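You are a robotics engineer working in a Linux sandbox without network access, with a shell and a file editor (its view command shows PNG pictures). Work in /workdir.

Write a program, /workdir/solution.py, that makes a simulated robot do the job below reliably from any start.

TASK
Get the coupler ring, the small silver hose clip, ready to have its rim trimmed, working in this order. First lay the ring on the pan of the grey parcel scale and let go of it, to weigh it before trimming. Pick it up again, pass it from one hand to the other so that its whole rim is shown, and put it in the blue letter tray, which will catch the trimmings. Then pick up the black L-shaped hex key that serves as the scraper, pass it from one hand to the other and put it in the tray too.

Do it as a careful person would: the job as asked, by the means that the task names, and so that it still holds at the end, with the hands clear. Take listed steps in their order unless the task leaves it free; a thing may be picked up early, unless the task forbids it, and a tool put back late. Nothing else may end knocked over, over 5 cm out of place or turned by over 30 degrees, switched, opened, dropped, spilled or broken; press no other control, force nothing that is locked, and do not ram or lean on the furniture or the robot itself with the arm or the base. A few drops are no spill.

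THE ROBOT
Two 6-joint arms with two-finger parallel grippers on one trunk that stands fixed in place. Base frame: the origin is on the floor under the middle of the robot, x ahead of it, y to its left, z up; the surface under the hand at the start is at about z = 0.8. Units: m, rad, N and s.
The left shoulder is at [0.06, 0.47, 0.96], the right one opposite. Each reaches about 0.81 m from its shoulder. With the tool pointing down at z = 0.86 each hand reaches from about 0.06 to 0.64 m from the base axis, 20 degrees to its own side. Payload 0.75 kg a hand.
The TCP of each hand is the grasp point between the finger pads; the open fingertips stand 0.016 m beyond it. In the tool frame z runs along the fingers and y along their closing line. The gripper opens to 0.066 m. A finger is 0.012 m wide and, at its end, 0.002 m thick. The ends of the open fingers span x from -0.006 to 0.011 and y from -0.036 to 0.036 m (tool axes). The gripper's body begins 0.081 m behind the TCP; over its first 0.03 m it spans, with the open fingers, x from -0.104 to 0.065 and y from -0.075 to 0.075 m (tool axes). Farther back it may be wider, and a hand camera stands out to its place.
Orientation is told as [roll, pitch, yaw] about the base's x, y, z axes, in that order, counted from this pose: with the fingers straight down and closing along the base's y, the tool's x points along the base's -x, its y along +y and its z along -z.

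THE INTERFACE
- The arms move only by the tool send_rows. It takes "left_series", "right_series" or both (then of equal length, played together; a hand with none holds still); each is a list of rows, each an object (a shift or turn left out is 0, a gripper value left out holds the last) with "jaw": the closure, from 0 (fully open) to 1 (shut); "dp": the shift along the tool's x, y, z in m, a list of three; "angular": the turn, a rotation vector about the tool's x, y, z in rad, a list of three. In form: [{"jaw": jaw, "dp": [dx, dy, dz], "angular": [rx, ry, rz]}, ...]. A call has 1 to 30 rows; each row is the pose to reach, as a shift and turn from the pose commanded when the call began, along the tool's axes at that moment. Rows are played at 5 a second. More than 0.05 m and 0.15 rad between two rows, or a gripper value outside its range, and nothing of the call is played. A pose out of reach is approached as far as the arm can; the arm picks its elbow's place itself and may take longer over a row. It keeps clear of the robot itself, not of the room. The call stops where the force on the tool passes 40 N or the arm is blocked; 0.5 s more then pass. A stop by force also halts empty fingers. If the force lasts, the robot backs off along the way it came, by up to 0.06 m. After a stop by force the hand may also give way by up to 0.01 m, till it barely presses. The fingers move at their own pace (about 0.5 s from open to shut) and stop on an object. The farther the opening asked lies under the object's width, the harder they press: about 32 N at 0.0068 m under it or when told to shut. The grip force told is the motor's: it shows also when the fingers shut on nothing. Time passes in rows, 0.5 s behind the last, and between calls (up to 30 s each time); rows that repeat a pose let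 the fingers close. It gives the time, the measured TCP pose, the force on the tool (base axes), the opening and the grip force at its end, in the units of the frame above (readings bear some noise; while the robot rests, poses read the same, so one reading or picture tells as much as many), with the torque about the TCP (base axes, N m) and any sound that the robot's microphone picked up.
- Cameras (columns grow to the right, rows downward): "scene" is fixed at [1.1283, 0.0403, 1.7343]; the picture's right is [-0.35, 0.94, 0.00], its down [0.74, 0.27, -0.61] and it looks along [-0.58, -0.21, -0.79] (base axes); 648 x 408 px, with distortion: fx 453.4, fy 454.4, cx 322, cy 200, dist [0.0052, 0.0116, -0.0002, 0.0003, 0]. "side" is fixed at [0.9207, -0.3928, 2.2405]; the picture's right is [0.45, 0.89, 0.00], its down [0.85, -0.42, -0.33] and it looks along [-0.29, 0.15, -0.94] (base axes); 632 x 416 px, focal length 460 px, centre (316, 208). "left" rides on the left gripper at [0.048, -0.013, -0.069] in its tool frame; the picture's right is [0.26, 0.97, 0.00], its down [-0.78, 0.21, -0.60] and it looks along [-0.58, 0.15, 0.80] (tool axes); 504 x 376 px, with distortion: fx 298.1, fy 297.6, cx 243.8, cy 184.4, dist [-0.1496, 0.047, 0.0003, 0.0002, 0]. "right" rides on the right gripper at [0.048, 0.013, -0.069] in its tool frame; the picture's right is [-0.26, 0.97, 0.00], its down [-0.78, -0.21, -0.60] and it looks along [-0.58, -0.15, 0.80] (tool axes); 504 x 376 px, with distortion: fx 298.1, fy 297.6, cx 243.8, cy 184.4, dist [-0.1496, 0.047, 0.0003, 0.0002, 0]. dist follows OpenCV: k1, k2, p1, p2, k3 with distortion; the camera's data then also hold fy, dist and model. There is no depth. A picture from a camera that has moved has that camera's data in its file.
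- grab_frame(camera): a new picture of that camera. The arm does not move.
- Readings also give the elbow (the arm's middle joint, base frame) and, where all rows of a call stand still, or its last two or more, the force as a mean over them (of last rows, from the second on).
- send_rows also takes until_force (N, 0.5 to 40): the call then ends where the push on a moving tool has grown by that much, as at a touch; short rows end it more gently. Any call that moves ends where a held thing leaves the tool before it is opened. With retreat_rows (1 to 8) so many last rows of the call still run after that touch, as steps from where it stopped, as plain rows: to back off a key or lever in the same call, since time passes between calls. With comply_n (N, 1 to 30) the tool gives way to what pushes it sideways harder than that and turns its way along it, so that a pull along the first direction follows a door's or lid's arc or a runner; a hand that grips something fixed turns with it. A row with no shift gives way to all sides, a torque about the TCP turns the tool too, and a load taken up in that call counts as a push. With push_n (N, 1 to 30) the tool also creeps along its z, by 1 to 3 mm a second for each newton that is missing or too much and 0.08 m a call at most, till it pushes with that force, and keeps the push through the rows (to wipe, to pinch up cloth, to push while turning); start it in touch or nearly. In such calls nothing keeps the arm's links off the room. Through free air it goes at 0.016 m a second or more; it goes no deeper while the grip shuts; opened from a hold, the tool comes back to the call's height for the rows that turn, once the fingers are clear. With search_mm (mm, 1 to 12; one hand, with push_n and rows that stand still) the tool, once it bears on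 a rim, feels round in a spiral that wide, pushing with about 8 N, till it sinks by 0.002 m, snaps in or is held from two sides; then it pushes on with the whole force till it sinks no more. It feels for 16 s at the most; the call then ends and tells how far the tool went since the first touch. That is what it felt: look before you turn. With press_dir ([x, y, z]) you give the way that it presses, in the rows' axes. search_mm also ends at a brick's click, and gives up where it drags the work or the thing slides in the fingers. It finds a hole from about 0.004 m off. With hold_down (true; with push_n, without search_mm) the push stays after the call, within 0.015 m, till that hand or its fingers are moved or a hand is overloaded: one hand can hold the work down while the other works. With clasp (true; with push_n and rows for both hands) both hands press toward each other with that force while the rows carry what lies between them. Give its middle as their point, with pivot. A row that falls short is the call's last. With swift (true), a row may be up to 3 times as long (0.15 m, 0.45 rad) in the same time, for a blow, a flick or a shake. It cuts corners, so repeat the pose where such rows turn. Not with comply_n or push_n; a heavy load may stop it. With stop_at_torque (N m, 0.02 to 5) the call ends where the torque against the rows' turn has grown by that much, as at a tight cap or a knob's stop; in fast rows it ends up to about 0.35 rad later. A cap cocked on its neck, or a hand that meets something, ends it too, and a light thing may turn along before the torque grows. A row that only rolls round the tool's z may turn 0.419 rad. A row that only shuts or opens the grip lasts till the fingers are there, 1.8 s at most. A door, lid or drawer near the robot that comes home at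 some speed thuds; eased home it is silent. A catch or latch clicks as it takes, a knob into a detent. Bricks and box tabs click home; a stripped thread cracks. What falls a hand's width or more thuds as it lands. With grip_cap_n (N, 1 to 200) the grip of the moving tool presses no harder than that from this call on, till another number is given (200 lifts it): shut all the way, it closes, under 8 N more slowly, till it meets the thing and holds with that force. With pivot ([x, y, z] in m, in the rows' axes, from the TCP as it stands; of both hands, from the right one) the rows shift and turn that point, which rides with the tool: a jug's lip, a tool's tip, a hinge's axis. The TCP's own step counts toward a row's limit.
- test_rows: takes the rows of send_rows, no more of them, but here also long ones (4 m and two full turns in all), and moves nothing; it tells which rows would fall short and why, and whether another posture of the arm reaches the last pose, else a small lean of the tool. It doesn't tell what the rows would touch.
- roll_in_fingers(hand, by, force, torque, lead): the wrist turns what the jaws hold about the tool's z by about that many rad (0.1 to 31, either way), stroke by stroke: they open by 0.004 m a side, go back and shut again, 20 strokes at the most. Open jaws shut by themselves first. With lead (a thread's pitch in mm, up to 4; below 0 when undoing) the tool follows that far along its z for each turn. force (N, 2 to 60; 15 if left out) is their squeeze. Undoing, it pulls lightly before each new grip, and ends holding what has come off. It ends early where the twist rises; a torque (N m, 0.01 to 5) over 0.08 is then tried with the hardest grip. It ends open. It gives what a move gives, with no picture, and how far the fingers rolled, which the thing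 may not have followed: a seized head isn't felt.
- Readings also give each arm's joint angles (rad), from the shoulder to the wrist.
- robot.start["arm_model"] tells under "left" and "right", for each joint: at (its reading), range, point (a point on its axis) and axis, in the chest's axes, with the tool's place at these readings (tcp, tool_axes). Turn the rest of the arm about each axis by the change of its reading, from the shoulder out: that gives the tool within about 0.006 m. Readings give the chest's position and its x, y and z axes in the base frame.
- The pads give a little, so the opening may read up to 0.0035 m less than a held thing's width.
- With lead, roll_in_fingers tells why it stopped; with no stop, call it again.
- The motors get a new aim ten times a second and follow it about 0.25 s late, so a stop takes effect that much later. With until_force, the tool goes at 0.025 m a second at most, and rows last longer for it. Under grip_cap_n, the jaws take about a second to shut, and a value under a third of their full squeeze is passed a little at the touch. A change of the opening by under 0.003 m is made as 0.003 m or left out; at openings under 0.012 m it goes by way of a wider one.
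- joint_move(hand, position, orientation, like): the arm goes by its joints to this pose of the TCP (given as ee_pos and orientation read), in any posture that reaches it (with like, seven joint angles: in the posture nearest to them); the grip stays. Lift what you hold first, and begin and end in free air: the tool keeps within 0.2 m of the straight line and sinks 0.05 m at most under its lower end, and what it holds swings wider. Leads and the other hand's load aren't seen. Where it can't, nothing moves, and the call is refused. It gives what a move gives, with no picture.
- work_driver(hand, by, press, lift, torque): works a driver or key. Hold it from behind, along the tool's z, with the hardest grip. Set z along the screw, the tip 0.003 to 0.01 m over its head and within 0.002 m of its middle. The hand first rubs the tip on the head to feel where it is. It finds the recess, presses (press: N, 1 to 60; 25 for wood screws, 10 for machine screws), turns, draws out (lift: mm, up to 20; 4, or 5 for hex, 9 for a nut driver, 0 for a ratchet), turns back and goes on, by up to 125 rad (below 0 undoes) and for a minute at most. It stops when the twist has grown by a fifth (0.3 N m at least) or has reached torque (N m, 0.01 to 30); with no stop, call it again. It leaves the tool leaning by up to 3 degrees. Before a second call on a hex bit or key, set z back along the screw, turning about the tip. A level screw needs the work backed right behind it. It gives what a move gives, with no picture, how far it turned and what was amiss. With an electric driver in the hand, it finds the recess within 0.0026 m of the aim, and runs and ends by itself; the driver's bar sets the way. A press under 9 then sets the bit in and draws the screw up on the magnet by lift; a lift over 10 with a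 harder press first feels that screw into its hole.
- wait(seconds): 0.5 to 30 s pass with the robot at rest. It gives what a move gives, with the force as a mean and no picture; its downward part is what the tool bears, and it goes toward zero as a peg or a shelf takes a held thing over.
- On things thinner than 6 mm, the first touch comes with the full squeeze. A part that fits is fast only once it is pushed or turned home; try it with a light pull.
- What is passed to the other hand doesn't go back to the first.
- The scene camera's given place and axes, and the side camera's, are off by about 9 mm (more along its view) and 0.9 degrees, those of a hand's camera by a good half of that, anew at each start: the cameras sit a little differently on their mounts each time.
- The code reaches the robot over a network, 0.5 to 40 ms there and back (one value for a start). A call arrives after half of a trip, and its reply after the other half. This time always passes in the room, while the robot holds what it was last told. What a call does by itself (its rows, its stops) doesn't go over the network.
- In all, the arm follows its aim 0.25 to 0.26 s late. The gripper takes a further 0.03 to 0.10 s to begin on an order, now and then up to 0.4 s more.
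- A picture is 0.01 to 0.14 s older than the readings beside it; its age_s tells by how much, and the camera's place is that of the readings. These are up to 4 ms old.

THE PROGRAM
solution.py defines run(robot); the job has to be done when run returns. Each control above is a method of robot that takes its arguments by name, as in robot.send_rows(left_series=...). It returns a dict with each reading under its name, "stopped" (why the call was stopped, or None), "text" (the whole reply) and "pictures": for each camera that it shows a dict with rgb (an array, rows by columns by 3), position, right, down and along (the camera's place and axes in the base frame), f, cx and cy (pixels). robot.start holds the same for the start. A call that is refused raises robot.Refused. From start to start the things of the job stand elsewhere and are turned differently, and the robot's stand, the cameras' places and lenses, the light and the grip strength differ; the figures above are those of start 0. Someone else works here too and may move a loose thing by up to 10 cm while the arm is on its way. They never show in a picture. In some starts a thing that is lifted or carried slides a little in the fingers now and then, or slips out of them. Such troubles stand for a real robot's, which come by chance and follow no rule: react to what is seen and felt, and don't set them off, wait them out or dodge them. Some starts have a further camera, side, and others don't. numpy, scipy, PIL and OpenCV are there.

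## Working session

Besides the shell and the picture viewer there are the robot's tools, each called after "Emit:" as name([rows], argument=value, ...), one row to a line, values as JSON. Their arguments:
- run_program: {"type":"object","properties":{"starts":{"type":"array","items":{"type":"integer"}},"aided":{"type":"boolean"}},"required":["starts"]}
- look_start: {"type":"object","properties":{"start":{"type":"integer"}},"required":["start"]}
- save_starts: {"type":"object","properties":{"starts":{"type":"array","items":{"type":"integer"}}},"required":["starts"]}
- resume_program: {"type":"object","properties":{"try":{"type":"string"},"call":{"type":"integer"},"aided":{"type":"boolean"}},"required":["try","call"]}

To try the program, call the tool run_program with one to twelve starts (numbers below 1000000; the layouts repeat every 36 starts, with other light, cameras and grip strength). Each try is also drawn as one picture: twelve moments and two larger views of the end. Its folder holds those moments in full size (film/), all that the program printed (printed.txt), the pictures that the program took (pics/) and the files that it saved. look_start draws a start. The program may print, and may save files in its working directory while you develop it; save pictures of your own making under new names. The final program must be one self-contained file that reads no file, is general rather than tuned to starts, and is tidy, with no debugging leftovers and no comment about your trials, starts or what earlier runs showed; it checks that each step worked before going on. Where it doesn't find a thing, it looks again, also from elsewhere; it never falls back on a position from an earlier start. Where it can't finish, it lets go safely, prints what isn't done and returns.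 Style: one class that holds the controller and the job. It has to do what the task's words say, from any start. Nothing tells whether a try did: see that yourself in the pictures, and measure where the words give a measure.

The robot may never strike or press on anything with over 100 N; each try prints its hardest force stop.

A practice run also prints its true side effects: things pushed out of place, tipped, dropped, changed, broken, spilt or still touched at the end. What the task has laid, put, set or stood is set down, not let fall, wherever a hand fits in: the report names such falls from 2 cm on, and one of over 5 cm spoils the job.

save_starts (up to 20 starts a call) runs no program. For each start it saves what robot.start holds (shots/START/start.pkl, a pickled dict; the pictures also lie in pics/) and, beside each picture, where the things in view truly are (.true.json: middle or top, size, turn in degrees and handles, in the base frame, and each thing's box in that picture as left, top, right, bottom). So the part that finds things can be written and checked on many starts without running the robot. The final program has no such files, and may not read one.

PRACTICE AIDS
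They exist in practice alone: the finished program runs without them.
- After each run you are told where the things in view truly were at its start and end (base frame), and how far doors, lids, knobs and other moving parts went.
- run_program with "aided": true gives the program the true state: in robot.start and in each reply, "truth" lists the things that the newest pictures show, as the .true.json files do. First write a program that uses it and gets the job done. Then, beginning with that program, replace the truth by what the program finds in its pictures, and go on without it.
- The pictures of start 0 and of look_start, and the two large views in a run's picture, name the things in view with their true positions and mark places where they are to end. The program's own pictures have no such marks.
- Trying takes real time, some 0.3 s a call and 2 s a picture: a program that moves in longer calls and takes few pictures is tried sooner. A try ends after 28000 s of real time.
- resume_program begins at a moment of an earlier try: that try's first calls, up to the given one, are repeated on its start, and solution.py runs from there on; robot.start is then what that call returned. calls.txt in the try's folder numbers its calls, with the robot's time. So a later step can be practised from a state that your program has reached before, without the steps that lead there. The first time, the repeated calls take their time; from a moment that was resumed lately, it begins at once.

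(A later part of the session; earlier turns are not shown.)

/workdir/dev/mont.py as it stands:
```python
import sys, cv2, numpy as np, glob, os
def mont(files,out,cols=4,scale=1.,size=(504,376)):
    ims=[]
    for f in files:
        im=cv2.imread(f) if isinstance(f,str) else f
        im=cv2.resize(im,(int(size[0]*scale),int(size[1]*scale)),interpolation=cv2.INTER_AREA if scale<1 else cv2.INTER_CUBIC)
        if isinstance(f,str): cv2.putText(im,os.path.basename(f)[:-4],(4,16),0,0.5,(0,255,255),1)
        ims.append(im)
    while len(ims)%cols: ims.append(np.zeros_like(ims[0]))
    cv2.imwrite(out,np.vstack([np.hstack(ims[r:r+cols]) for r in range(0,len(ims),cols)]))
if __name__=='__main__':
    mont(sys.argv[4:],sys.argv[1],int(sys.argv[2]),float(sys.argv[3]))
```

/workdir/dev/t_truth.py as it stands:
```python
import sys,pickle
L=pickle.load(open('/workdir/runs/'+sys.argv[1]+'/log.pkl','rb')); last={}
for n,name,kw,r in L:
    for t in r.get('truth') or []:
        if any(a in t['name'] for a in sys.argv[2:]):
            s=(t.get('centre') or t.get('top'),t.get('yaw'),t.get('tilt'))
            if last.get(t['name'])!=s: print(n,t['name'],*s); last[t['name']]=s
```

```bash
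cd /workdir; ls runs/017_start43 runs/017_start43/film; grep -i -A12 "truly\|true" runs/017_start43/*.txt | cut -c1-250 | head -40; python3 dev/mont.py v/a.png 3 1.0 runs/017_start43/ov_16[68].jpg runs/017_start43/ov_170.jpg runs/017_start43/ov_173.jpg runs/017_start43/ov_188.jpg runs/017_start43/ov_196.jpg
```

```text
runs/017_start43:
calls.txt
dbg.txt
film
film.png
log.pkl
ov_004.jpg
ov_007.jpg
ov_010.jpg
ov_013.jpg
ov_015.jpg
ov_017.jpg
ov_019.jpg
ov_022.jpg
ov_024.jpg
ov_026.jpg
ov_028.jpg
ov_038.jpg
ov_041.jpg
ov_052.jpg
ov_054.jpg
ov_057.jpg
ov_060.jpg
ov_062.jpg
ov_072.jpg
ov_074.jpg
ov_077.jpg
ov_079.jpg
ov_089.jpg
ov_092.jpg
ov_096.jpg
ov_098.jpg
ov_101.jpg
ov_109.jpg
ov_123.jpg
ov_125.jpg
ov_130.jpg
ov_132.jpg
ov_135.jpg
ov_166.jpg
ov_168.jpg
ov_170.jpg
ov_173.jpg
ov_188.jpg
ov_190.jpg
ov_192.jpg
ov_196.jpg
ov_210.jpg
ov_212.jpg
ov_214.jpg
ov_217.jpg
ov_233.jpg
ov_235.jpg
ov_237.jpg
ov_240.jpg
ov_254.jpg
ov_256.jpg
ov_258.jpg
ov_264.jpg
ov_278.jpg
ov_280.jpg
ov_282.jpg
ov_285.jpg
ov_300.jpg
ov_302.jpg
ov_304.jpg
ov_310.jpg
ov_325.jpg
ov_328.jpg
ov_330.jpg
ov_333.jpg
ov_346.jpg
ov_348.jpg
ov_350.jpg
ov_353.jpg
ov_366.jpg
ov_368.jpg
ov_370.jpg
ov_373.jpg
ov_384.jpg
ov_386.jpg
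ov_388.jpg
ov_392.jpg
ov_405.jpg
ov_407.jpg
ov_409.jpg
ov_412.jpg
pics
printed.txt
solution.py
views.pkl

runs/017_start43/film:
00_0s.png
01_38s.png
02_68s.png
03_91s.png
04_123s.png
05_160s.png
06_182s.png
07_232s.png
08_291s.png
09_360s.png
10_447s.png
11_535s.png
```

View /workdir/v/a.png

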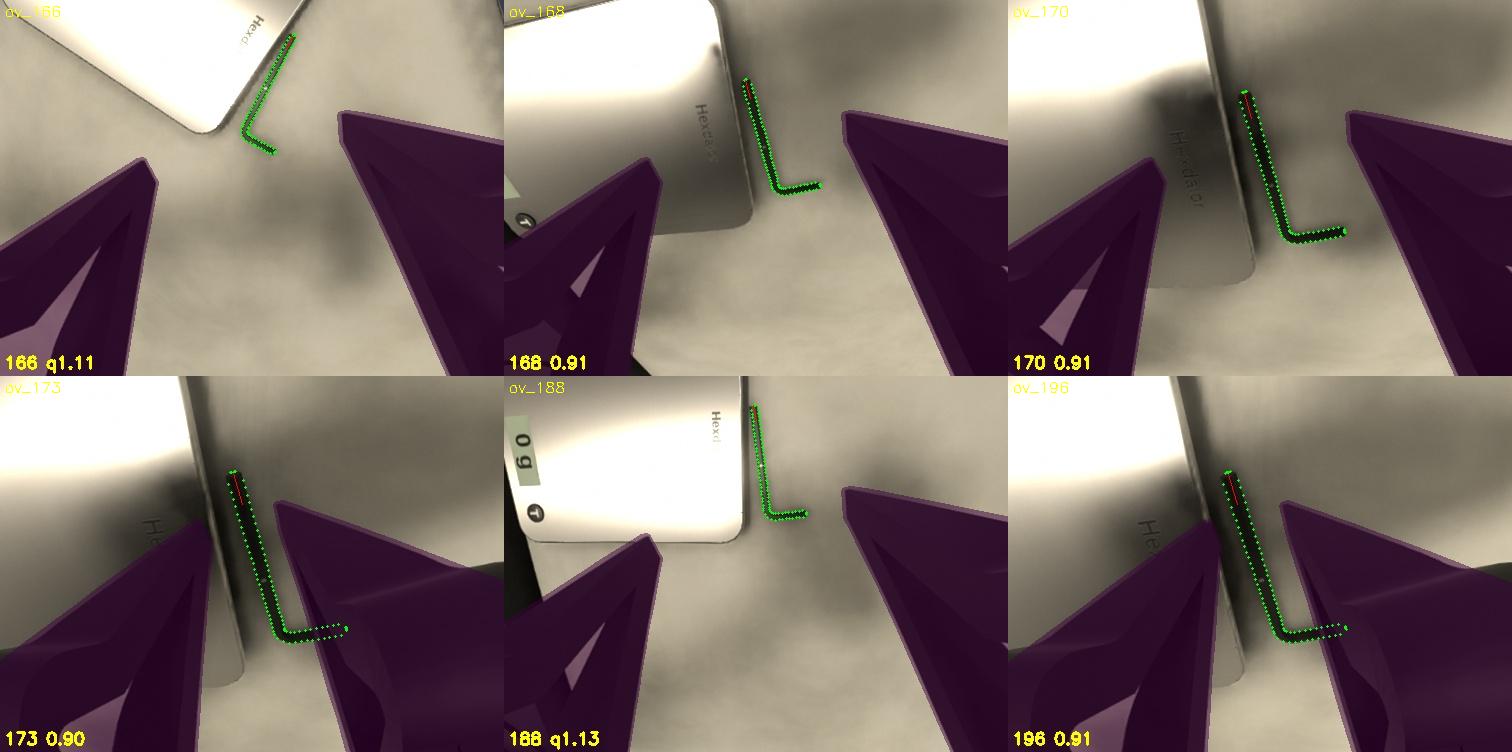

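View /workdir/runs/017_start43/film.png

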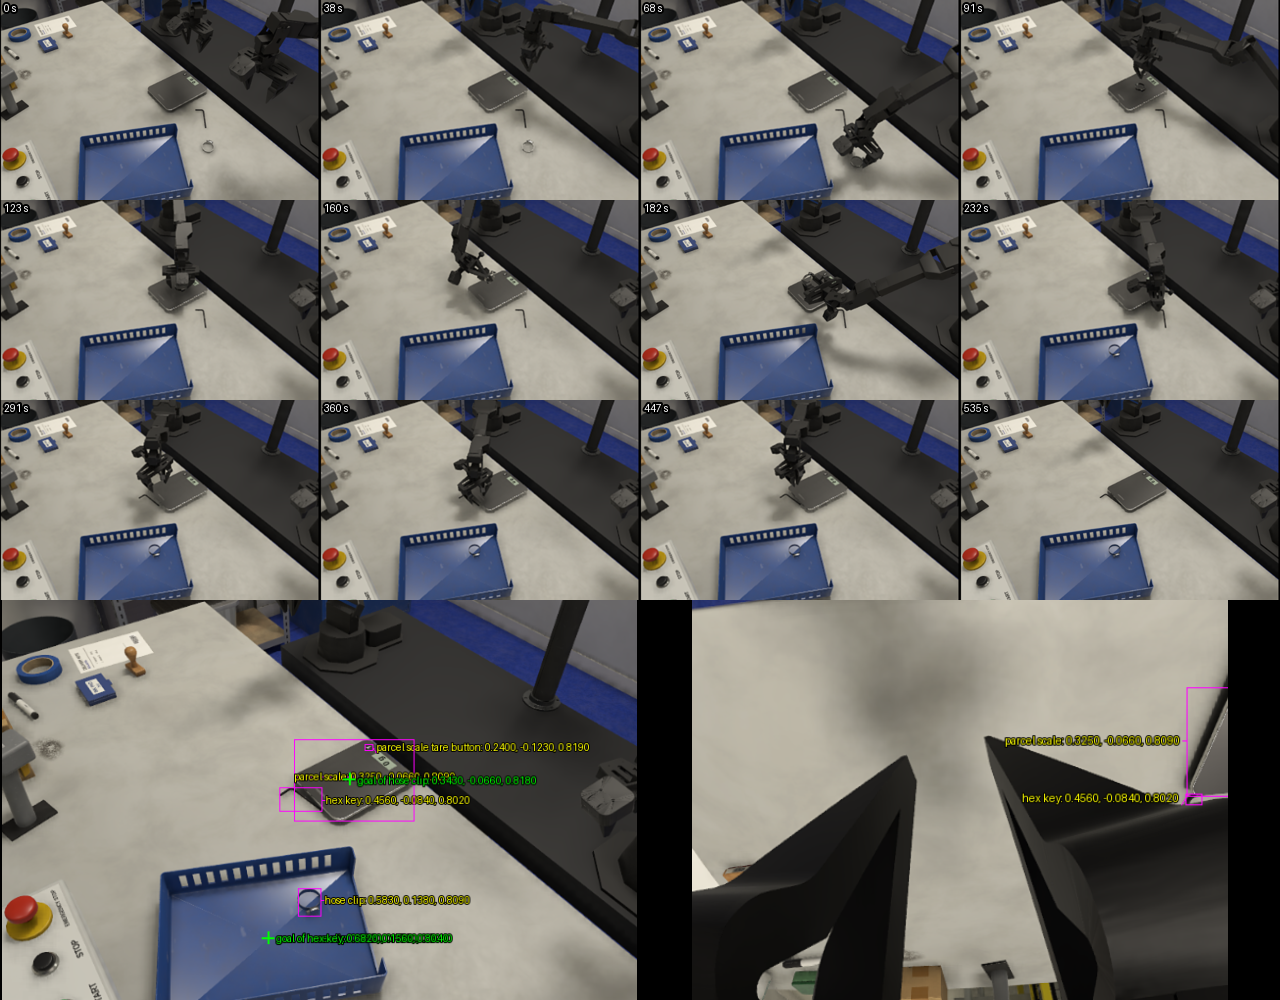

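```bash
cd /workdir; for s in 59 60; do echo == $s; sed -n '/Done: passing the ring/,$p' runs/017_start$s/dbg.txt | cut -c1-200; done; python3 dev/mont.py v/a.png 4 0.75 runs/017_start43/ov_0{57,60,62,74,77,79}.jpg
```

```text
== 59
Done: passing the ring and putting it in the tray
[105] t172 find key
  [107] sight key q 0.84 sup 0.91 shown 1.00 at [0.435 0.144 0.8  ] off [ 24. -16.  -3.]
[107] t175 survey left tray
    box now [0.717 0.102]
[107] t175 pick_up left key
  [109] look_closer key sup 0.86 shown 0.92 moved [12.3  9.9 14.8] rot [ 0. -0.  1.] hturn 1
  [111] look_closer key sup 0.90 shown 1.00 moved [-10.6  -3.9  -2.3] rot [-1.  1.  0.] hturn 0
  [113] look_closer key sup 0.28 shown 0.89 moved [-7.3 18.6  6.1] rot [-0. -0. -4.] hturn -4
Trouble in passing the key and putting it in the tray: the key is no longer where it was
[113] t182 recover 
[114] t184 find key
  [116] sight key q 0.15 sup 0.55 shown 1.00 at [0.451 0.053 0.804] off [ 14. -97.   5.]
  [118] sight key q 0.01 sup 0.48 shown 0.38 at [0.451 0.229 0.803] off [ -0. 176.  -1.]
  [120] sight key q 0.30 sup 0.91 shown 0.69 at [0.467 0.228 0.791] off [30. 78. -8.]
  [122] sight key q 0.91 sup 0.91 shown 1.00 at [0.467 0.227 0.794] off [ 0. -1.  3.]
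[122] t194 survey left tray
    box now [0.717 0.102]
[122] t194 pick_up left key
  [124] look_closer key sup 0.75 shown 1.00 moved [ -3.1  -6.9 -23.4] rot [-0.  0.  2.] hturn 2
  [126] look_closer key sup 0.89 shown 0.86 moved [ 4.1 13.  -0.8] rot [ 0.  1. -0.] hturn -0
  [128] look_closer key sup 0.90 shown 0.93 moved [ 1.5 -0.3 -0.1] rot [-0.  1.  0.] hturn -0
  [131] look_closer key sup 0.88 shown 0.61 moved [3.5 4.6 3.4] rot [-0. -0.  0.] hturn 0
  [140] touched, off goal mm [ 2.3 -0.7 -4.3] tilt 0
  [141] grasp w 0.0047 in hand [58.5 -0.  14.1]
[142] t216 set_aside left key right
  place cost 5.3 tilt 0 at [ 0.353 -0.002  0.835]
  [156] touched, off goal mm [ 0.3  1.  -2.3] tilt 0
[158] t236 find key
  [161] sight key q 1.82 sup 0.91 shown 1.00 at [ 0.364 -0.004  0.818] off [  9. -11.  -2.]
[161] t241 pick_up right key
  [164] look_closer key sup 0.90 shown 1.00 moved [-10.3   6.5 -13.1] rot [-1.  1. -6.] hturn -6
  [166] look_closer key sup 0.70 shown 1.00 moved [-4.9 14.5  6.3] rot [-2. -0. -2.] hturn -2
  [168] look_closer key sup 0.82 shown 1.00 moved [  5.9 -11.8  -6.3] rot [-0.  1.  0.] hturn 0
  [172] look_closer key sup 0.74 shown 0.67 moved [0.2 7.7 2.2] rot [-0.  0. -0.] hturn -0
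  [174] look_closer key sup 0.70 shown 0.69 moved [-8.   8.7  3.8] rot [ 0. -1.  0.] hturn 0
  [176] look_closer key sup 0.73 shown 0.71 moved [ 1.  -3.8  4. ] rot [-0. -1.  0.] hturn 0
  [181] touched, off goal mm [-2.  -1.  -1.1] tilt 0
Trouble in passing the key and putting it in the tray: the right hand shut to 0.0000 m, so not on the key
[182] t265 recover 
[184] t269 find key
  [187] sight key q 1.78 sup 0.89 shown 1.00 at [0.348 0.007 0.822] off [ 3. -7. -3.]
[187] t272 survey left tray
    box now [0.717 0.102]
[187] t272 pick_up right key
  [189] look_closer key sup 0.87 shown 1.00 moved [ 1.  -7.5 -9.1] rot [-1.  1. -0.] hturn -0
  [192] look_closer key sup 0.83 shown 1.00 moved [ 8.1 -0.2 -6.3] rot [-0.  0. -3.] hturn -3
  [195] look_closer key sup 0.71 shown 0.67 moved [-7.6 12.7  3. ] rot [ 0. -1.  1.] hturn 1
  [197] look_closer key sup 0.66 shown 0.70 moved [-2.8  0.6  3.2] rot [-0. -0.  0.] hturn 0
  [204] touched, off goal mm [ 1.   0.4 -0.3] tilt 0
Trouble in passing the key and putting it in the tray: the right hand shut to 0.0000 m, so not on the key
[205] t289 recover 
[207] t293 find key
  [210] sight key q 1.78 sup 0.89 shown 1.00 at [0.348 0.007 0.822] off [ 1. -5. -2.]
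[210] t296 survey left tray
    box now [0.717 0.102]
[210] t296 pick_up right key
  [212] look_closer key sup 0.86 shown 1.00 moved [ 1.6 -7.7 -8.6] rot [-0.  0. -0.] hturn -0
  [214] look_closer key sup 0.83 shown 1.00 moved [ 8.2  0.2 -6.6] rot [-1.  0. -2.] hturn -2
  [217] look_closer key sup 0.76 shown 0.67 moved [-2.9  7.2  2.2] rot [-0.  0.  1.] hturn 1
  [219] look_closer key sup 0.75 shown 0.69 moved [-2.9  1.6  3. ] rot [-0.  0.  0.] hturn 0
  [226] touched, off goal mm [ 0.2  0.5 -0.1] tilt 0
  [227] grasp w 0.0043 in hand [20.5  0.  14.1]
[229] t316 hand_over right key
  [235] watch key sup 0.52 shown 1.00 moved [-22.3  11.4 -43.7] rot [-1.  0.  5.] hturn 5
  [237] watch key sup 0.65 shown 1.00 moved [-1.7 -4.6 -2. ] rot [-1. -0. -0.] hturn -0
  [240] watch key sup 0.47 shown 0.93 moved [1.3 6.7 3.1] rot [-1.  0.  0.] hturn 0
  [243] watch key sup 0.66 shown 0.94 moved [-0.7  2.6  0. ] rot [-1.  1.  0.] hturn 0
  [245] watch key sup 0.64 shown 0.91 moved [ 0.1 -0.6  0.2] rot [-2.  0.  0.] hturn 0
  [246] grasp w 0.0047 in hand [ 53.2   0.4 -11.9]
[250] t355 put left key tray
  place cost 11.5 tilt 28 at [0.651 0.217 0.823]
  [259] touched, off goal mm [-1.5  1.3  0.1] tilt 28
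[261] t370 find key
  [264] sight key q 1.11 sup 0.65 shown 1.00 at [0.663 0.204 0.801] off [ 8. -8. -5.]
  [264] box tray sup 0.86 shown 0.26 at [0.723 0.1   0.803] tilt 1.0
Done: passing the key and putting it in the tray
[264] t376 find ring
  [266] sight ring q 0.93 sup 0.53 shown 1.00 at [0.624 0.191 0.803] off [10.  3. -6.]
[266] t379 find key
  [268] sight key q 1.06 sup 0.71 shown 1.00 at [0.663 0.204 0.803] off [0. 0. 1.]
Done: checking the tray
calls 270 cpu 56 lag {'left': [[1.0, 26.0, 2.0, 1.0, 3.0, 3.0], [-2.0, 2.0, -1.0, -7.0, 0.0, -1.0]], 'right': [[6.0, 24.0, 11.0, 6.0, 6.0, 4.0], [-4.0, 9.0, 3.0, -5.0, -3.0, -2.0]]}
== 60
Done: passing the ring and putting it in the tray
[130] t194 find key
  [132] sight key q 0.85 sup 0.86 shown 1.00 at [0.352 0.102 0.802] off [-11.  -8.  -0.]
[132] t198 survey left tray
    box now [0.656 0.162]
[132] t198 pick_up right key
  [135] look_closer key sup 0.91 shown 0.94 moved [10.8 -5.  -7.1] rot [-0. -1. -1.] hturn -1
  [137] look_closer key sup 0.92 shown 0.70 moved [ 1.7 -3.  -3.6] rot [ 1. -0. -1.] hturn -1
  [140] look_closer key sup 0.85 shown 0.51 moved [-1.  -1.5 -0. ] rot [-0.  0.  1.] hturn 1
  [149] touched, off goal mm [ 1.8 -0.4 -0.6] tilt 15
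  [150] grasp w 0.0042 in hand [-18.7 -92.5  21.3]
[153] t225 set_aside right key right
  place cost 1.1 tilt 12 at [0.375 0.025 0.838]
  [169] touched, off goal mm [ -0.2   1.1 -18.2] tilt 12
[171] t244 find key
  [174] sight key q 1.71 sup 0.91 shown 1.00 at [0.41  0.022 0.804] off [  8.  26. -16.]
[174] t249 pick_up right key
  [177] look_closer key sup 0.92 shown 1.00 moved [4.7 1.3 1.8] rot [ 1. -1. -1.] hturn -1
  [179] look_closer key sup 0.92 shown 1.00 moved [ 0.9 -1.7  1.1] rot [ 1. -1. -0.] hturn -0
  [182] look_closer key sup 0.92 shown 0.64 moved [ 0.6 -2.6  3.5] rot [-0.  1. -0.] hturn -0
  [190] touched, off goal mm [1.3 0.7 5.7] tilt 11
Trouble in passing the key and putting it in the tray: the right hand shut to 0.0000 m, so not on the key
[191] t270 recover 
[193] t273 find key
  [196] sight key q 1.75 sup 0.91 shown 1.00 at [0.408 0.022 0.795] off [ -8.   2. -10.]
[196] t278 survey left tray
    box now [0.656 0.162]
[196] t278 pick_up right key
  [198] look_closer key sup 0.92 shown 1.00 moved [5.6 0.7 1.2] rot [ 1. -0. -0.] hturn -0
  [200] look_closer key sup 0.92 shown 1.00 moved [ 1.3 -1.5  1.5] rot [ 1. -0. -0.] hturn -0
  [203] look_closer key sup 0.92 shown 0.65 moved [ 0.3 -1.8  3.6] rot [-0.  1. -0.] hturn -0
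  [210] touched, off goal mm [1.9 2.2 2.7] tilt 11
Trouble in passing the key and putting it in the tray: the right hand shut to 0.0000 m, so not on the key
[211] t294 recover 
[213] t298 find key
  [216] sight key q 1.78 sup 0.91 shown 1.00 at [0.408 0.022 0.795] off [ -7.   2. -10.]
[216] t302 survey left tray
    box now [0.656 0.162]
[216] t302 pick_up right key
  [218] look_closer key sup 0.92 shown 1.00 moved [5.6 0.9 1.3] rot [ 1. -0. -0.] hturn -0
  [220] look_closer key sup 0.92 shown 1.00 moved [ 1.1 -1.8  1.1] rot [ 1. -0. -0.] hturn -0
  [223] look_closer key sup 0.92 shown 0.67 moved [ 0.7 -2.   3.7] rot [ 0.  1. -0.] hturn -0
  [233] touched, off goal mm [ 2.7  2.6 -1.4] tilt 11
  [234] grasp w 0.0040 in hand [20.2 -0.3 11.8]
[235] t324 hand_over right key
  [241] watch key sup 0.81 shown 0.90 moved [ 7.2  8.9 20.5] rot [25. -1.  4.] hturn 4
  [243] watch key sup 0.79 shown 1.00 moved [-4.   3.7 -0.5] rot [-3. -6.  1.] hturn 1
  [246] watch key sup 0.54 shown 0.92 moved [10.4  0.  -8.2] rot [-2.  0.  3.] hturn 3
  [249] watch key sup 0.81 shown 0.91 moved [-1.2  5.4  0.5] rot [-2.  1. -0.] hturn -0
  [251] watch key sup 0.80 shown 0.91 moved [ 0.3 -0.4  0.1] rot [-1.  0.  0.] hturn 0
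  [252] grasp w 0.0042 in hand [55.7 -2.4 -2.9]
[256] t364 put left key tray
  place cost 0.3 tilt 8 at [0.56  0.143 0.822]
  [269] touched, off goal mm [-0.1  2.6  1. ] tilt 8
[271] t383 find key
  [275] sight key q 1.27 sup 0.90 shown 0.94 at [0.536 0.147 0.795] off [-16.   9. -12.]
  [275] box tray sup 0.83 shown 0.31 at [0.658 0.179 0.79 ] tilt 0.3
Done: passing the key and putting it in the tray
[275] t390 find ring
  [277] sight ring q 1.20 sup 0.63 shown 1.00 at [0.614 0.202 0.8  ] off [ -5.  13. -10.]
[277] t392 find key
  [279] sight key q 1.57 sup 0.87 shown 1.00 at [0.536 0.143 0.8  ] off [-0. -4.  5.]
Done: checking the tray
calls 281 cpu 57 lag {'left': [[5.0, 34.0, 13.0, 7.0, 4.0, 2.0], [2.0, 25.0, -2.0, 2.0, -5.0, -9.0]], 'right': [[3.0, 30.0, 5.0, 7.0, -0.0, 4.0], [2.0, 6.0, -6.0, -4.0, 0.0, -1.0]]}
```

View /workdir/v/a.png

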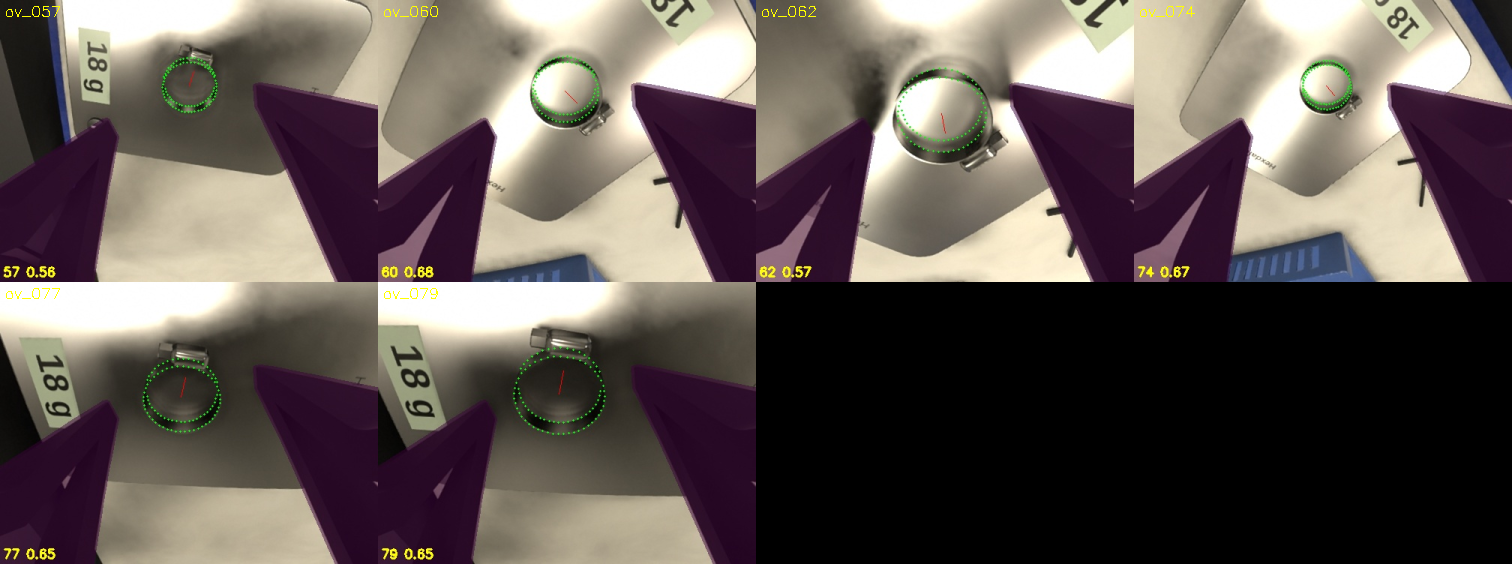

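```bash
cd /workdir; python3 dev/mont.py v/a.png 4 0.75 runs/017_start59/ov_{161,164,166,168,172,174,176,197}.jpg runs/017_start60/ov_{174,177,179,182}.jpg; grep -n "box\|survey" runs/017_start60/dbg.txt | head -20; python3 dev/t_truth.py 2>&1 | tail -5
```

```text
1:  [4] box scale sup 0.82 shown 1.00 at [ 0.318 -0.07   0.8  ] tilt 0.1
2:  [4] box scale sup 0.82 shown 1.00 at [ 0.318 -0.07   0.8  ] tilt 0.1
3:  [4] box tray sup 0.92 shown 1.00 at [0.679 0.168 0.797] tilt 0.4
4:  [4] box tray sup 0.92 shown 1.00 at [0.679 0.168 0.797] tilt 0.4
5:[4] t2 survey left tray
6:  [7] box tray sup 0.83 shown 0.76 at [0.643 0.155 0.788] tilt 2.6
7:    box now [0.656 0.162]
8:[7] t12 survey right scale
9:  [10] box scale sup 0.84 shown 0.80 at [ 0.324 -0.063  0.792] tilt 1.2
10:    box now [ 0.317 -0.056]
14:[13] t25 survey left scale
15:  [15] box scale sup 0.76 shown 0.89 at [ 0.292 -0.05   0.802] tilt 2.2
16:    box now [ 0.295 -0.057]
30:  [49] box scale sup 0.72 shown 0.75 at [ 0.308 -0.057  0.797] tilt 2.2
34:[53] t88 survey left tray
35:    box now [0.656 0.162]
47:[76] t119 survey left tray
48:    box now [0.656 0.162]
68:  [130] box tray sup 0.84 shown 0.35 at [0.649 0.157 0.795] tilt 1.0
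72:[132] t198 survey left tray
Traceback (most recent call last):
  File "/workdir/dev/t_truth.py", line 2, in <module>
    L=pickle.load(open('/workdir/runs/'+sys.argv[1]+'/log.pkl','rb')); last={}
                                        ~~~~~~~~^^^
IndexError: list index out of range
```

View /workdir/v/a.png

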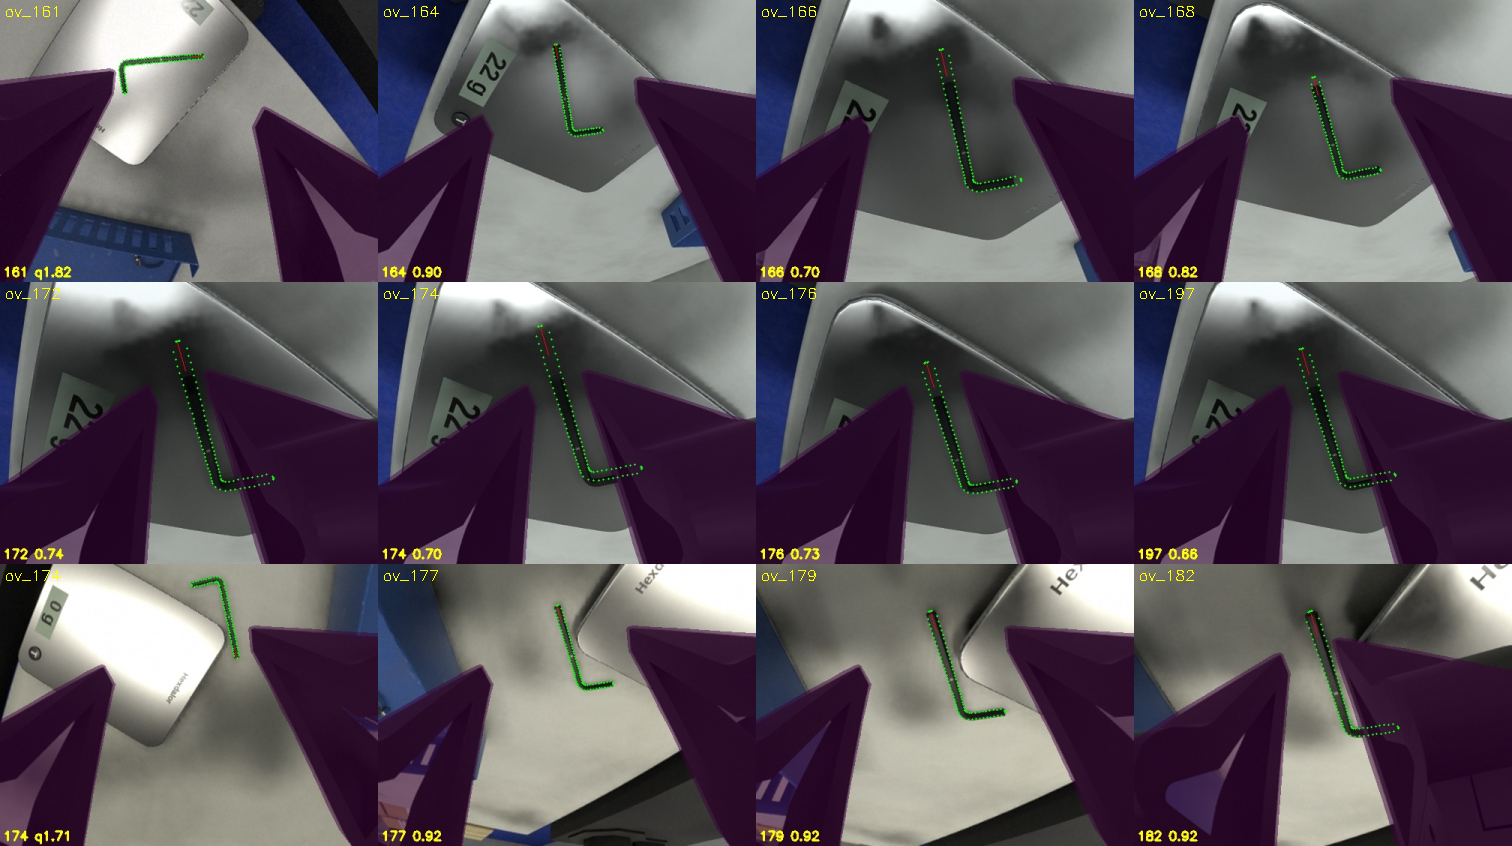

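```bash
cd /workdir; cat src/b_vision.py
```

```text
# ---------------------------------------------------------------- pictures

def make_view(picture, mount=None):
    """A picture with its camera; mount corrects the camera's pose in its own frame."""
    axes = np.column_stack([picture["right"], picture["down"], picture["along"]])
    pose = pose_of(picture["position"], Rotation.from_matrix(axes).as_matrix())
    rgb = np.asarray(picture["rgb"], np.float32)
    return SimpleNamespace(
        rgb=rgb, light=(rgb.max(2) + rgb.mean(2)) / 2, free=np.ones(rgb.shape[:2], np.float32),
        pose=pose if mount is None else pose @ mount,
        focal=np.array([picture["f"], picture.get("fy", picture["f"])]),
        centre=np.array([picture["cx"], picture["cy"]]), dist=picture.get("dist", (0, 0)))


def through_lens(view, x, y, z):
    """Columns and rows of points given in the camera's frame."""
    x, y = x / np.maximum(z, 1e-3), y / np.maximum(z, 1e-3)
    r2 = np.minimum(x * x + y * y, 2.0)
    bend = 1 + r2 * (float(view.dist[0]) + r2 * float(view.dist[1]))
    (fx, fy), (cx, cy) = view.focal.tolist(), view.centre.tolist()
    return x * bend * fx + cx, y * bend * fy + cy


def project(view, points):
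    return np.stack(through_lens(view, *np.moveaxis(to_local(view.pose, points), -1, 0)), -1)


def pixel_size(view, point):
    return np.linalg.norm(point - view.pose[:3, 3]) / view.focal[0]


def sample(image, pixels, order=1):
    return map_coordinates(image, [pixels[..., 1], pixels[..., 0]], order=order)


def blurred(image, sigma):
    return cv2.GaussianBlur(image, (0, 0), sigma)


def gradient_of(image):
    return cv2.Sobel(image, -1, 1, 0, scale=0.125) + 1j * cv2.Sobel(image, -1, 0, 1, scale=0.125)


def angle_factor(kind):
    return 1 if kind == DARK_INSIDE else 2


def edge_field(image, free, kind):
    """Edge normals as a complex image whose length tends to 1 where they stand out of the grain.

    For edges that may be darker on either side, it has the doubled angle and answers to thin lines too.
    """
    smooth = blurred(image, 0.7)
    field = gradient_of(smooth)
    if kind == SHARP_EDGE:
        field *= np.clip(1 - np.abs(gradient_of(blurred(image, 4))) / (np.abs(field) + 1e-6), 0, 1)
    if kind != DARK_INSIDE:
        xx, xy, yy = (cv2.Sobel(smooth, -1, 2 - k, k, scale=0.25) for k in range(3))
        field = field ** 2 + 1.5 * (xx - yy + 2j * xy) * (xx + yy)
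    size = np.abs(field) ** (1 / angle_factor(kind))
    grain = 2 * np.median(size[free > 0]) + 0.6 if free.any() else 1.0
    contrast = np.hypot(cv2.dilate(size, np.ones((3, 3))), grain)
    return field / contrast ** angle_factor(kind) * cv2.erode(free, np.ones((5, 5)))


def thin_lines(view, place):
    """The picture without its broad dark shapes: only what is about as thin as a key at that place stays dark."""
    disc = cv2.getStructuringElement(cv2.MORPH_ELLIPSE, (int(KEY_THICK / pixel_size(view, place)) * 2 + 5,) * 2)
    depth = cv2.morphologyEx(blurred(view.light, 0.6), cv2.MORPH_BLACKHAT, disc) / (np.percentile(view.light, 75) + 1)
    return -50 * np.maximum(depth - 0.12, 0)


def flatten(view, image, plane, half, step):
    """The image as it lies on the xy plane of a pose (rows along x), and where it is seen."""
    xs, ys = span(half[0], step), span(half[1], step)
    points = to_base(plane, grid(xs, ys, [0.0])).reshape(len(xs), len(ys), 3)
    pixels = project(view, points).astype(np.float32)
    flat = cv2.remap(image, pixels, None, cv2.INTER_LINEAR, borderMode=cv2.BORDER_REPLICATE)
    return flat, cv2.remap(view.free, pixels, None, cv2.INTER_NEAREST), points


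def correlate(image, kernel):
    return cv2.filter2D(np.float32(image), -1, np.float32(kernel), borderType=cv2.BORDER_CONSTANT)


def peaks(score, count, gap):
    """Indices of the highest places of a score image, at least gap pixels apart."""
    score, found = score.copy(), []
    for _ in range(count):
        row, column = np.unravel_index(score.argmax(), score.shape)
        found.append((row, column))
        cv2.circle(score, (int(column), int(row)), int(gap), -9.0, -1)
    return found


# ---------------------------------------------------------------- outlines
# An outline is a set of points on a thing's edges and, for each, a second point just outside it
# in the picture. It is given in the thing's own frame, for an eye at a place in that frame.

RING_RIMS = np.array([[(RING_RADIUS + RING_WALL) * np.cos(angle), (RING_RADIUS + RING_WALL) * np.sin(angle), z]
                      for z in (-RING_BAND / 2, RING_BAND / 2) for angle in full_turn(20)])
HOUSING = (grid([0.0207, 0.0277], [-0.008, 0.008], [-0.0047, 0.0047]),
           grid([0.0215, 0.0275], [0.009, 0.0145], [-0.003, 0.003]))


def seen_from(eye, points, tangents, outward):
    across = unit(np.cross(tangents, points - eye))
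    return points, points + 1e-4 * across * np.sign((across * outward).sum(1))[:, None]


def finger_corners(side, opening):
    """One finger's outline in the tool frame: inner root, the tip's two ends, outer root."""
    y = side * opening / 2
    inner, outer = np.array([PAD_X[0], y, TIP_Z]), np.array([PAD_X[1], y + side * 0.002, TIP_Z])
    return [inner + 0.03 * np.array([-0.348, side * 0.093, -1]), inner, np.array([PAD_X[1], y, TIP_Z]),
            outer, outer + 0.022 * np.array([0.203, side * 0.429, -1])]


def finger_outline(eye, opening):
    parts = []
    for side in (-1, 1):
        root, inner, tip, outer, back = finger_corners(side, opening)
        for start, end, outward in ((root, inner, (-1, -side, 0)), (inner, tip, (0, -side, 1)),
                                    (outer, back, (0, side, 1))):
            points = start + np.linspace(0.12, 0.88, 10)[:, None] * (end - start)
            parts.append(seen_from(eye, points, end - start, np.array(outward)))
    return tuple(np.vstack(part) for part in zip(*parts))


def ring_outline(eye):
    """The ring lies about its middle, with its axis along z."""
    angles = np.linspace(0, 2 * np.pi, 48, endpoint=False)
    outward = np.column_stack([np.cos(angles), np.sin(angles), 0 * angles])
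    rise = np.sign(eye[2]) * RING_BAND / 2 * UP
    facing = outward @ eye > RING_RADIUS
    lower = outward * (RING_RADIUS + np.where(facing, 0.5, -0.5)[:, None] * RING_WALL) - rise
    at_rim = lower + (eye - lower) * (2 * rise[2] / (eye[2] + rise[2]))
    shown = facing | (np.hypot(at_rim[:, 0], at_rim[:, 1]) < RING_RADIUS - 0.0015)
    shown &= np.linalg.norm(np.cross(unit(lower - eye), unit(outward * RING_RADIUS + rise - eye)), axis=1) > 0.012
    points = np.vstack([outward * RING_RADIUS + rise, lower[shown]])
    outward = np.vstack([outward, outward[shown]])
    return seen_from(eye, points, np.cross(UP, outward), outward)


def key_axis(step=0.003):
    """The key's middle line: from its straight end along x, then round the bend along y."""
    long = np.arange(0, KEY_LONG - KEY_BEND, step)
    arc = np.linspace(0, np.pi / 2, 5)
    short = np.linspace(KEY_BEND + step, KEY_SHORT, 9)
    x = np.r_[long, KEY_LONG - KEY_BEND * (1 - np.sin(arc)), KEY_LONG + 0 * short]
    return np.column_stack([x, np.r_[0 * long, KEY_BEND * (1 - np.cos(arc)), short], 0 * x])


def key_outline(eye):
    """The tip of the short leg has many points, as the key's distance and roll show mainly there."""
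    axis = key_axis()
    tangents = unit(np.gradient(axis, axis=0))
    across = unit(np.cross(tangents, axis - eye))
    outward = [-across[1:-1], across[1:-1]]
    points = [axis[1:-1] + 0.54 * KEY_THICK * side for side in outward]
    for end, way, count in ((0, -1, 5), (-1, 1, 22)):
        onward = unit(np.cross(across[end], axis[end] - eye))
        onward *= np.sign(onward @ tangents[end]) * way
        bulge = unit(onward - tangents[end] * (onward @ tangents[end]))
        points.append(axis[end] + 0.48 * KEY_THICK * bulge + np.linspace(-0.0008, 0.0008, count)[:, None] * across[end])
        outward.append(np.tile(onward, (count, 1)))
    points = np.vstack(points)
    return points, points + 1e-4 * np.vstack(outward)


def box_outline(eye, size, heights):
    """The silhouette of a box on z = 0 with sides of these heights, without its corners."""
    parts = []
    for (axis, way), height in zip(product((0, 1), (-1, 1)), heights):
        outward, along = np.eye(3)[axis] * way, np.eye(3)[1 - axis]
        points = outward * size[axis] / 2 + np.linspace(-1, 1, 20)[:, None] * along * (size[1 - axis] / 2 - 0.02)
        facing = outward @ eye > size[axis] / 2
        parts.append(seen_from(eye, points + (0 if facing else height) * UP, along, outward))
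    return tuple(np.vstack(part) for part in zip(*parts))


def scale_outline(eye):
    return box_outline(eye, SCALE_SIZE, [SCALE_SIZE[2]] * 4)


def tray_outline(eye):
    return box_outline(eye, TRAY_SIZE, [TRAY_FLOOR] + [TRAY_SIZE[2]] * 3)


def outline_pixels(view, pose, outline):
    points, outside = outline(to_local(pose, view.pose[:3, 3]))
    pixels = project(view, to_base(pose, points))
    return points, pixels, unit(project(view, to_base(pose, outside)) - pixels)


def edge_match(field, pixels, normals, steps, kind):
    """How well an edge field agrees with an outline's outward normals, at these steps along each of them."""
    across = pixels[:, None] + steps[:, None] * normals[:, None]
    return (sample(field, across) * np.conj((normals @ [1, 1j])[:, None] ** angle_factor(kind))).real


def best_shift(view, outline, poses, shifts, kind, image=None):
    """One of the poses, shifted to where its outline lies best on the picture's edges; small shifts win ties."""
    field = edge_field(view.light if image is None else image, view.free, kind)
    middle = to_base(poses[0], outline_pixels(view, poses[0], outline)[0].mean(0))
    field = blurred(np.dstack([field.real, field.imag]), max(0.7, 0.0007 / pixel_size(view, middle)))
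    size, scores = (shifts ** 2).sum(1), []
    parts = np.array_split(np.float32(shifts @ view.pose[:3, :3]), len(shifts) // 1000 + 1)
    for pose in poses:
        points, _, normals = outline_pixels(view, pose, outline)
        points = np.float32(to_local(view.pose, to_base(pose, points)))
        normals = (normals @ [1, 1j]) ** angle_factor(kind)
        weights = np.float32(np.column_stack([normals.real, normals.imag])).ravel() / len(normals)
        matches = [cv2.remap(field, *through_lens(view, *(part.T[:, :, None] + points.T[:, None])), cv2.INTER_LINEAR)
                   .reshape(len(part), -1) @ weights for part in parts]
        scores.append(np.concatenate(matches) * (1 - 0.2 * size / size.max()))
    which, where = np.unravel_index(np.argmax(scores), np.shape(scores))
    return shifted(poses[which], shifts[where])


def fit_outline(view, outline, pose, spread, reaches, kind, image=None, expected=None):
    """Fits a pose to the edges near its outline; spread tells how far it may be from the expected one.

    The result has the pose, the share of the outline that is in view and how well that share is borne out.
    """
    field = edge_field(view.light if image is None else image, view.free, kind)
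    expected = pose if expected is None else expected
    stiffness = 1 / np.asarray(spread) ** 2
    for reach in reaches:
        points, pixels, normals = outline_pixels(view, pose, outline)
        steps = span(reach + 2, 0.5)
        match = gaussian_filter1d(edge_match(field, pixels, normals, steps, kind), 2.0, axis=1)
        best = np.clip((match * np.exp(-0.3 * (steps / reach) ** 2)).argmax(1), 1, len(steps) - 2)
        before, at, after = (match[np.arange(len(best)), best + k] for k in (-1, 0, 1))
        between = np.clip((after - before) / np.maximum(4 * at - 2 * before - 2 * after, 1e-6), -2, 2)
        targets = pixels + (steps[best] + 0.5 * between)[:, None] * normals
        strength = np.clip(at, 0, 1) ** 2
        for _ in range(4):
            pixels = project(view, to_base(pose, points))
            misses = ((targets - pixels) * normals).sum(1)
            nudges = list(np.eye(3)) + [np.cross(axis, points) for axis in np.eye(3)]
            slopes = np.array([((project(view, to_base(pose, points + 1e-4 * nudge)) - pixels) * normals).sum(1) * 1e4
                               for nudge in nudges])
            weights = strength / (1 + (2.5 * misses / reach) ** 2) ** 2 / max(1.0, reach / 2) ** 2
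            back = np.linalg.inv(pose) @ expected
            pull = stiffness * np.r_[back[:3, 3], rotation_vector(back[:3, :3])]
            step = np.linalg.solve(slopes * weights @ slopes.T + np.diag(stiffness), slopes @ (weights * misses) + pull)
            pose = pose @ pose_of(step[:3], turn(*step[3:]))
    points, pixels, normals = outline_pixels(view, pose, outline)
    shown = sample(cv2.erode(view.free, np.ones((5, 5))), pixels, 0) > 0
    match = edge_match(field, pixels, normals, span(1, 1), kind)
    return SimpleNamespace(pose=pose, shown=shown.mean(), support=match.max(1)[shown].mean() if shown.any() else 0.0,
                           points=points, match=match.max(1) * shown)


def mask_fingers(view, tool, opening):
    """Marks the hand's own fingers as not seen."""
    for side in (-1, 1):
        root, inner, tip, outer, back = finger_corners(side, opening)
        steps = np.linspace(0, 1, 12)[:, None]
        border = np.vstack([inner + (root - inner) * 2.2 * steps[::-1], tip, outer + (back - outer) * 3 * steps])
        pixels = project(view, to_base(tool, border))
        height, width = view.free.shape
        polygon = np.int32(np.clip(np.vstack([pixels, [width / 2 + side * width, 2 * height]]), -4000, 4000))
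        cv2.fillPoly(view.free, [polygon], 0.0)
        cv2.polylines(view.free, [polygon], True, 0.0, 5)


def camera_mount(picture, tool, opening):
    """The correction of a hand camera's pose that puts the fingers where the picture shows them."""
    view = make_view(picture)
    frame = pose_of(view.pose[:3, 3], tool[:3, :3])
    origin = to_local(tool, frame[:3, 3])

    def outline(eye):
        return tuple(part - origin for part in finger_outline(eye + origin, opening))

    guess = best_shift(view, outline, [frame], grid(*[span(0.015, 0.001)] * 3), DARK_INSIDE)
    fit = fit_outline(view, outline, guess, [0.005] * 3 + [0.006] * 3, (5, 3, 2, 2), DARK_INSIDE, expected=frame)
    fit.mount = np.linalg.inv(view.pose) @ frame @ np.linalg.inv(fit.pose) @ view.pose
    return fit
```

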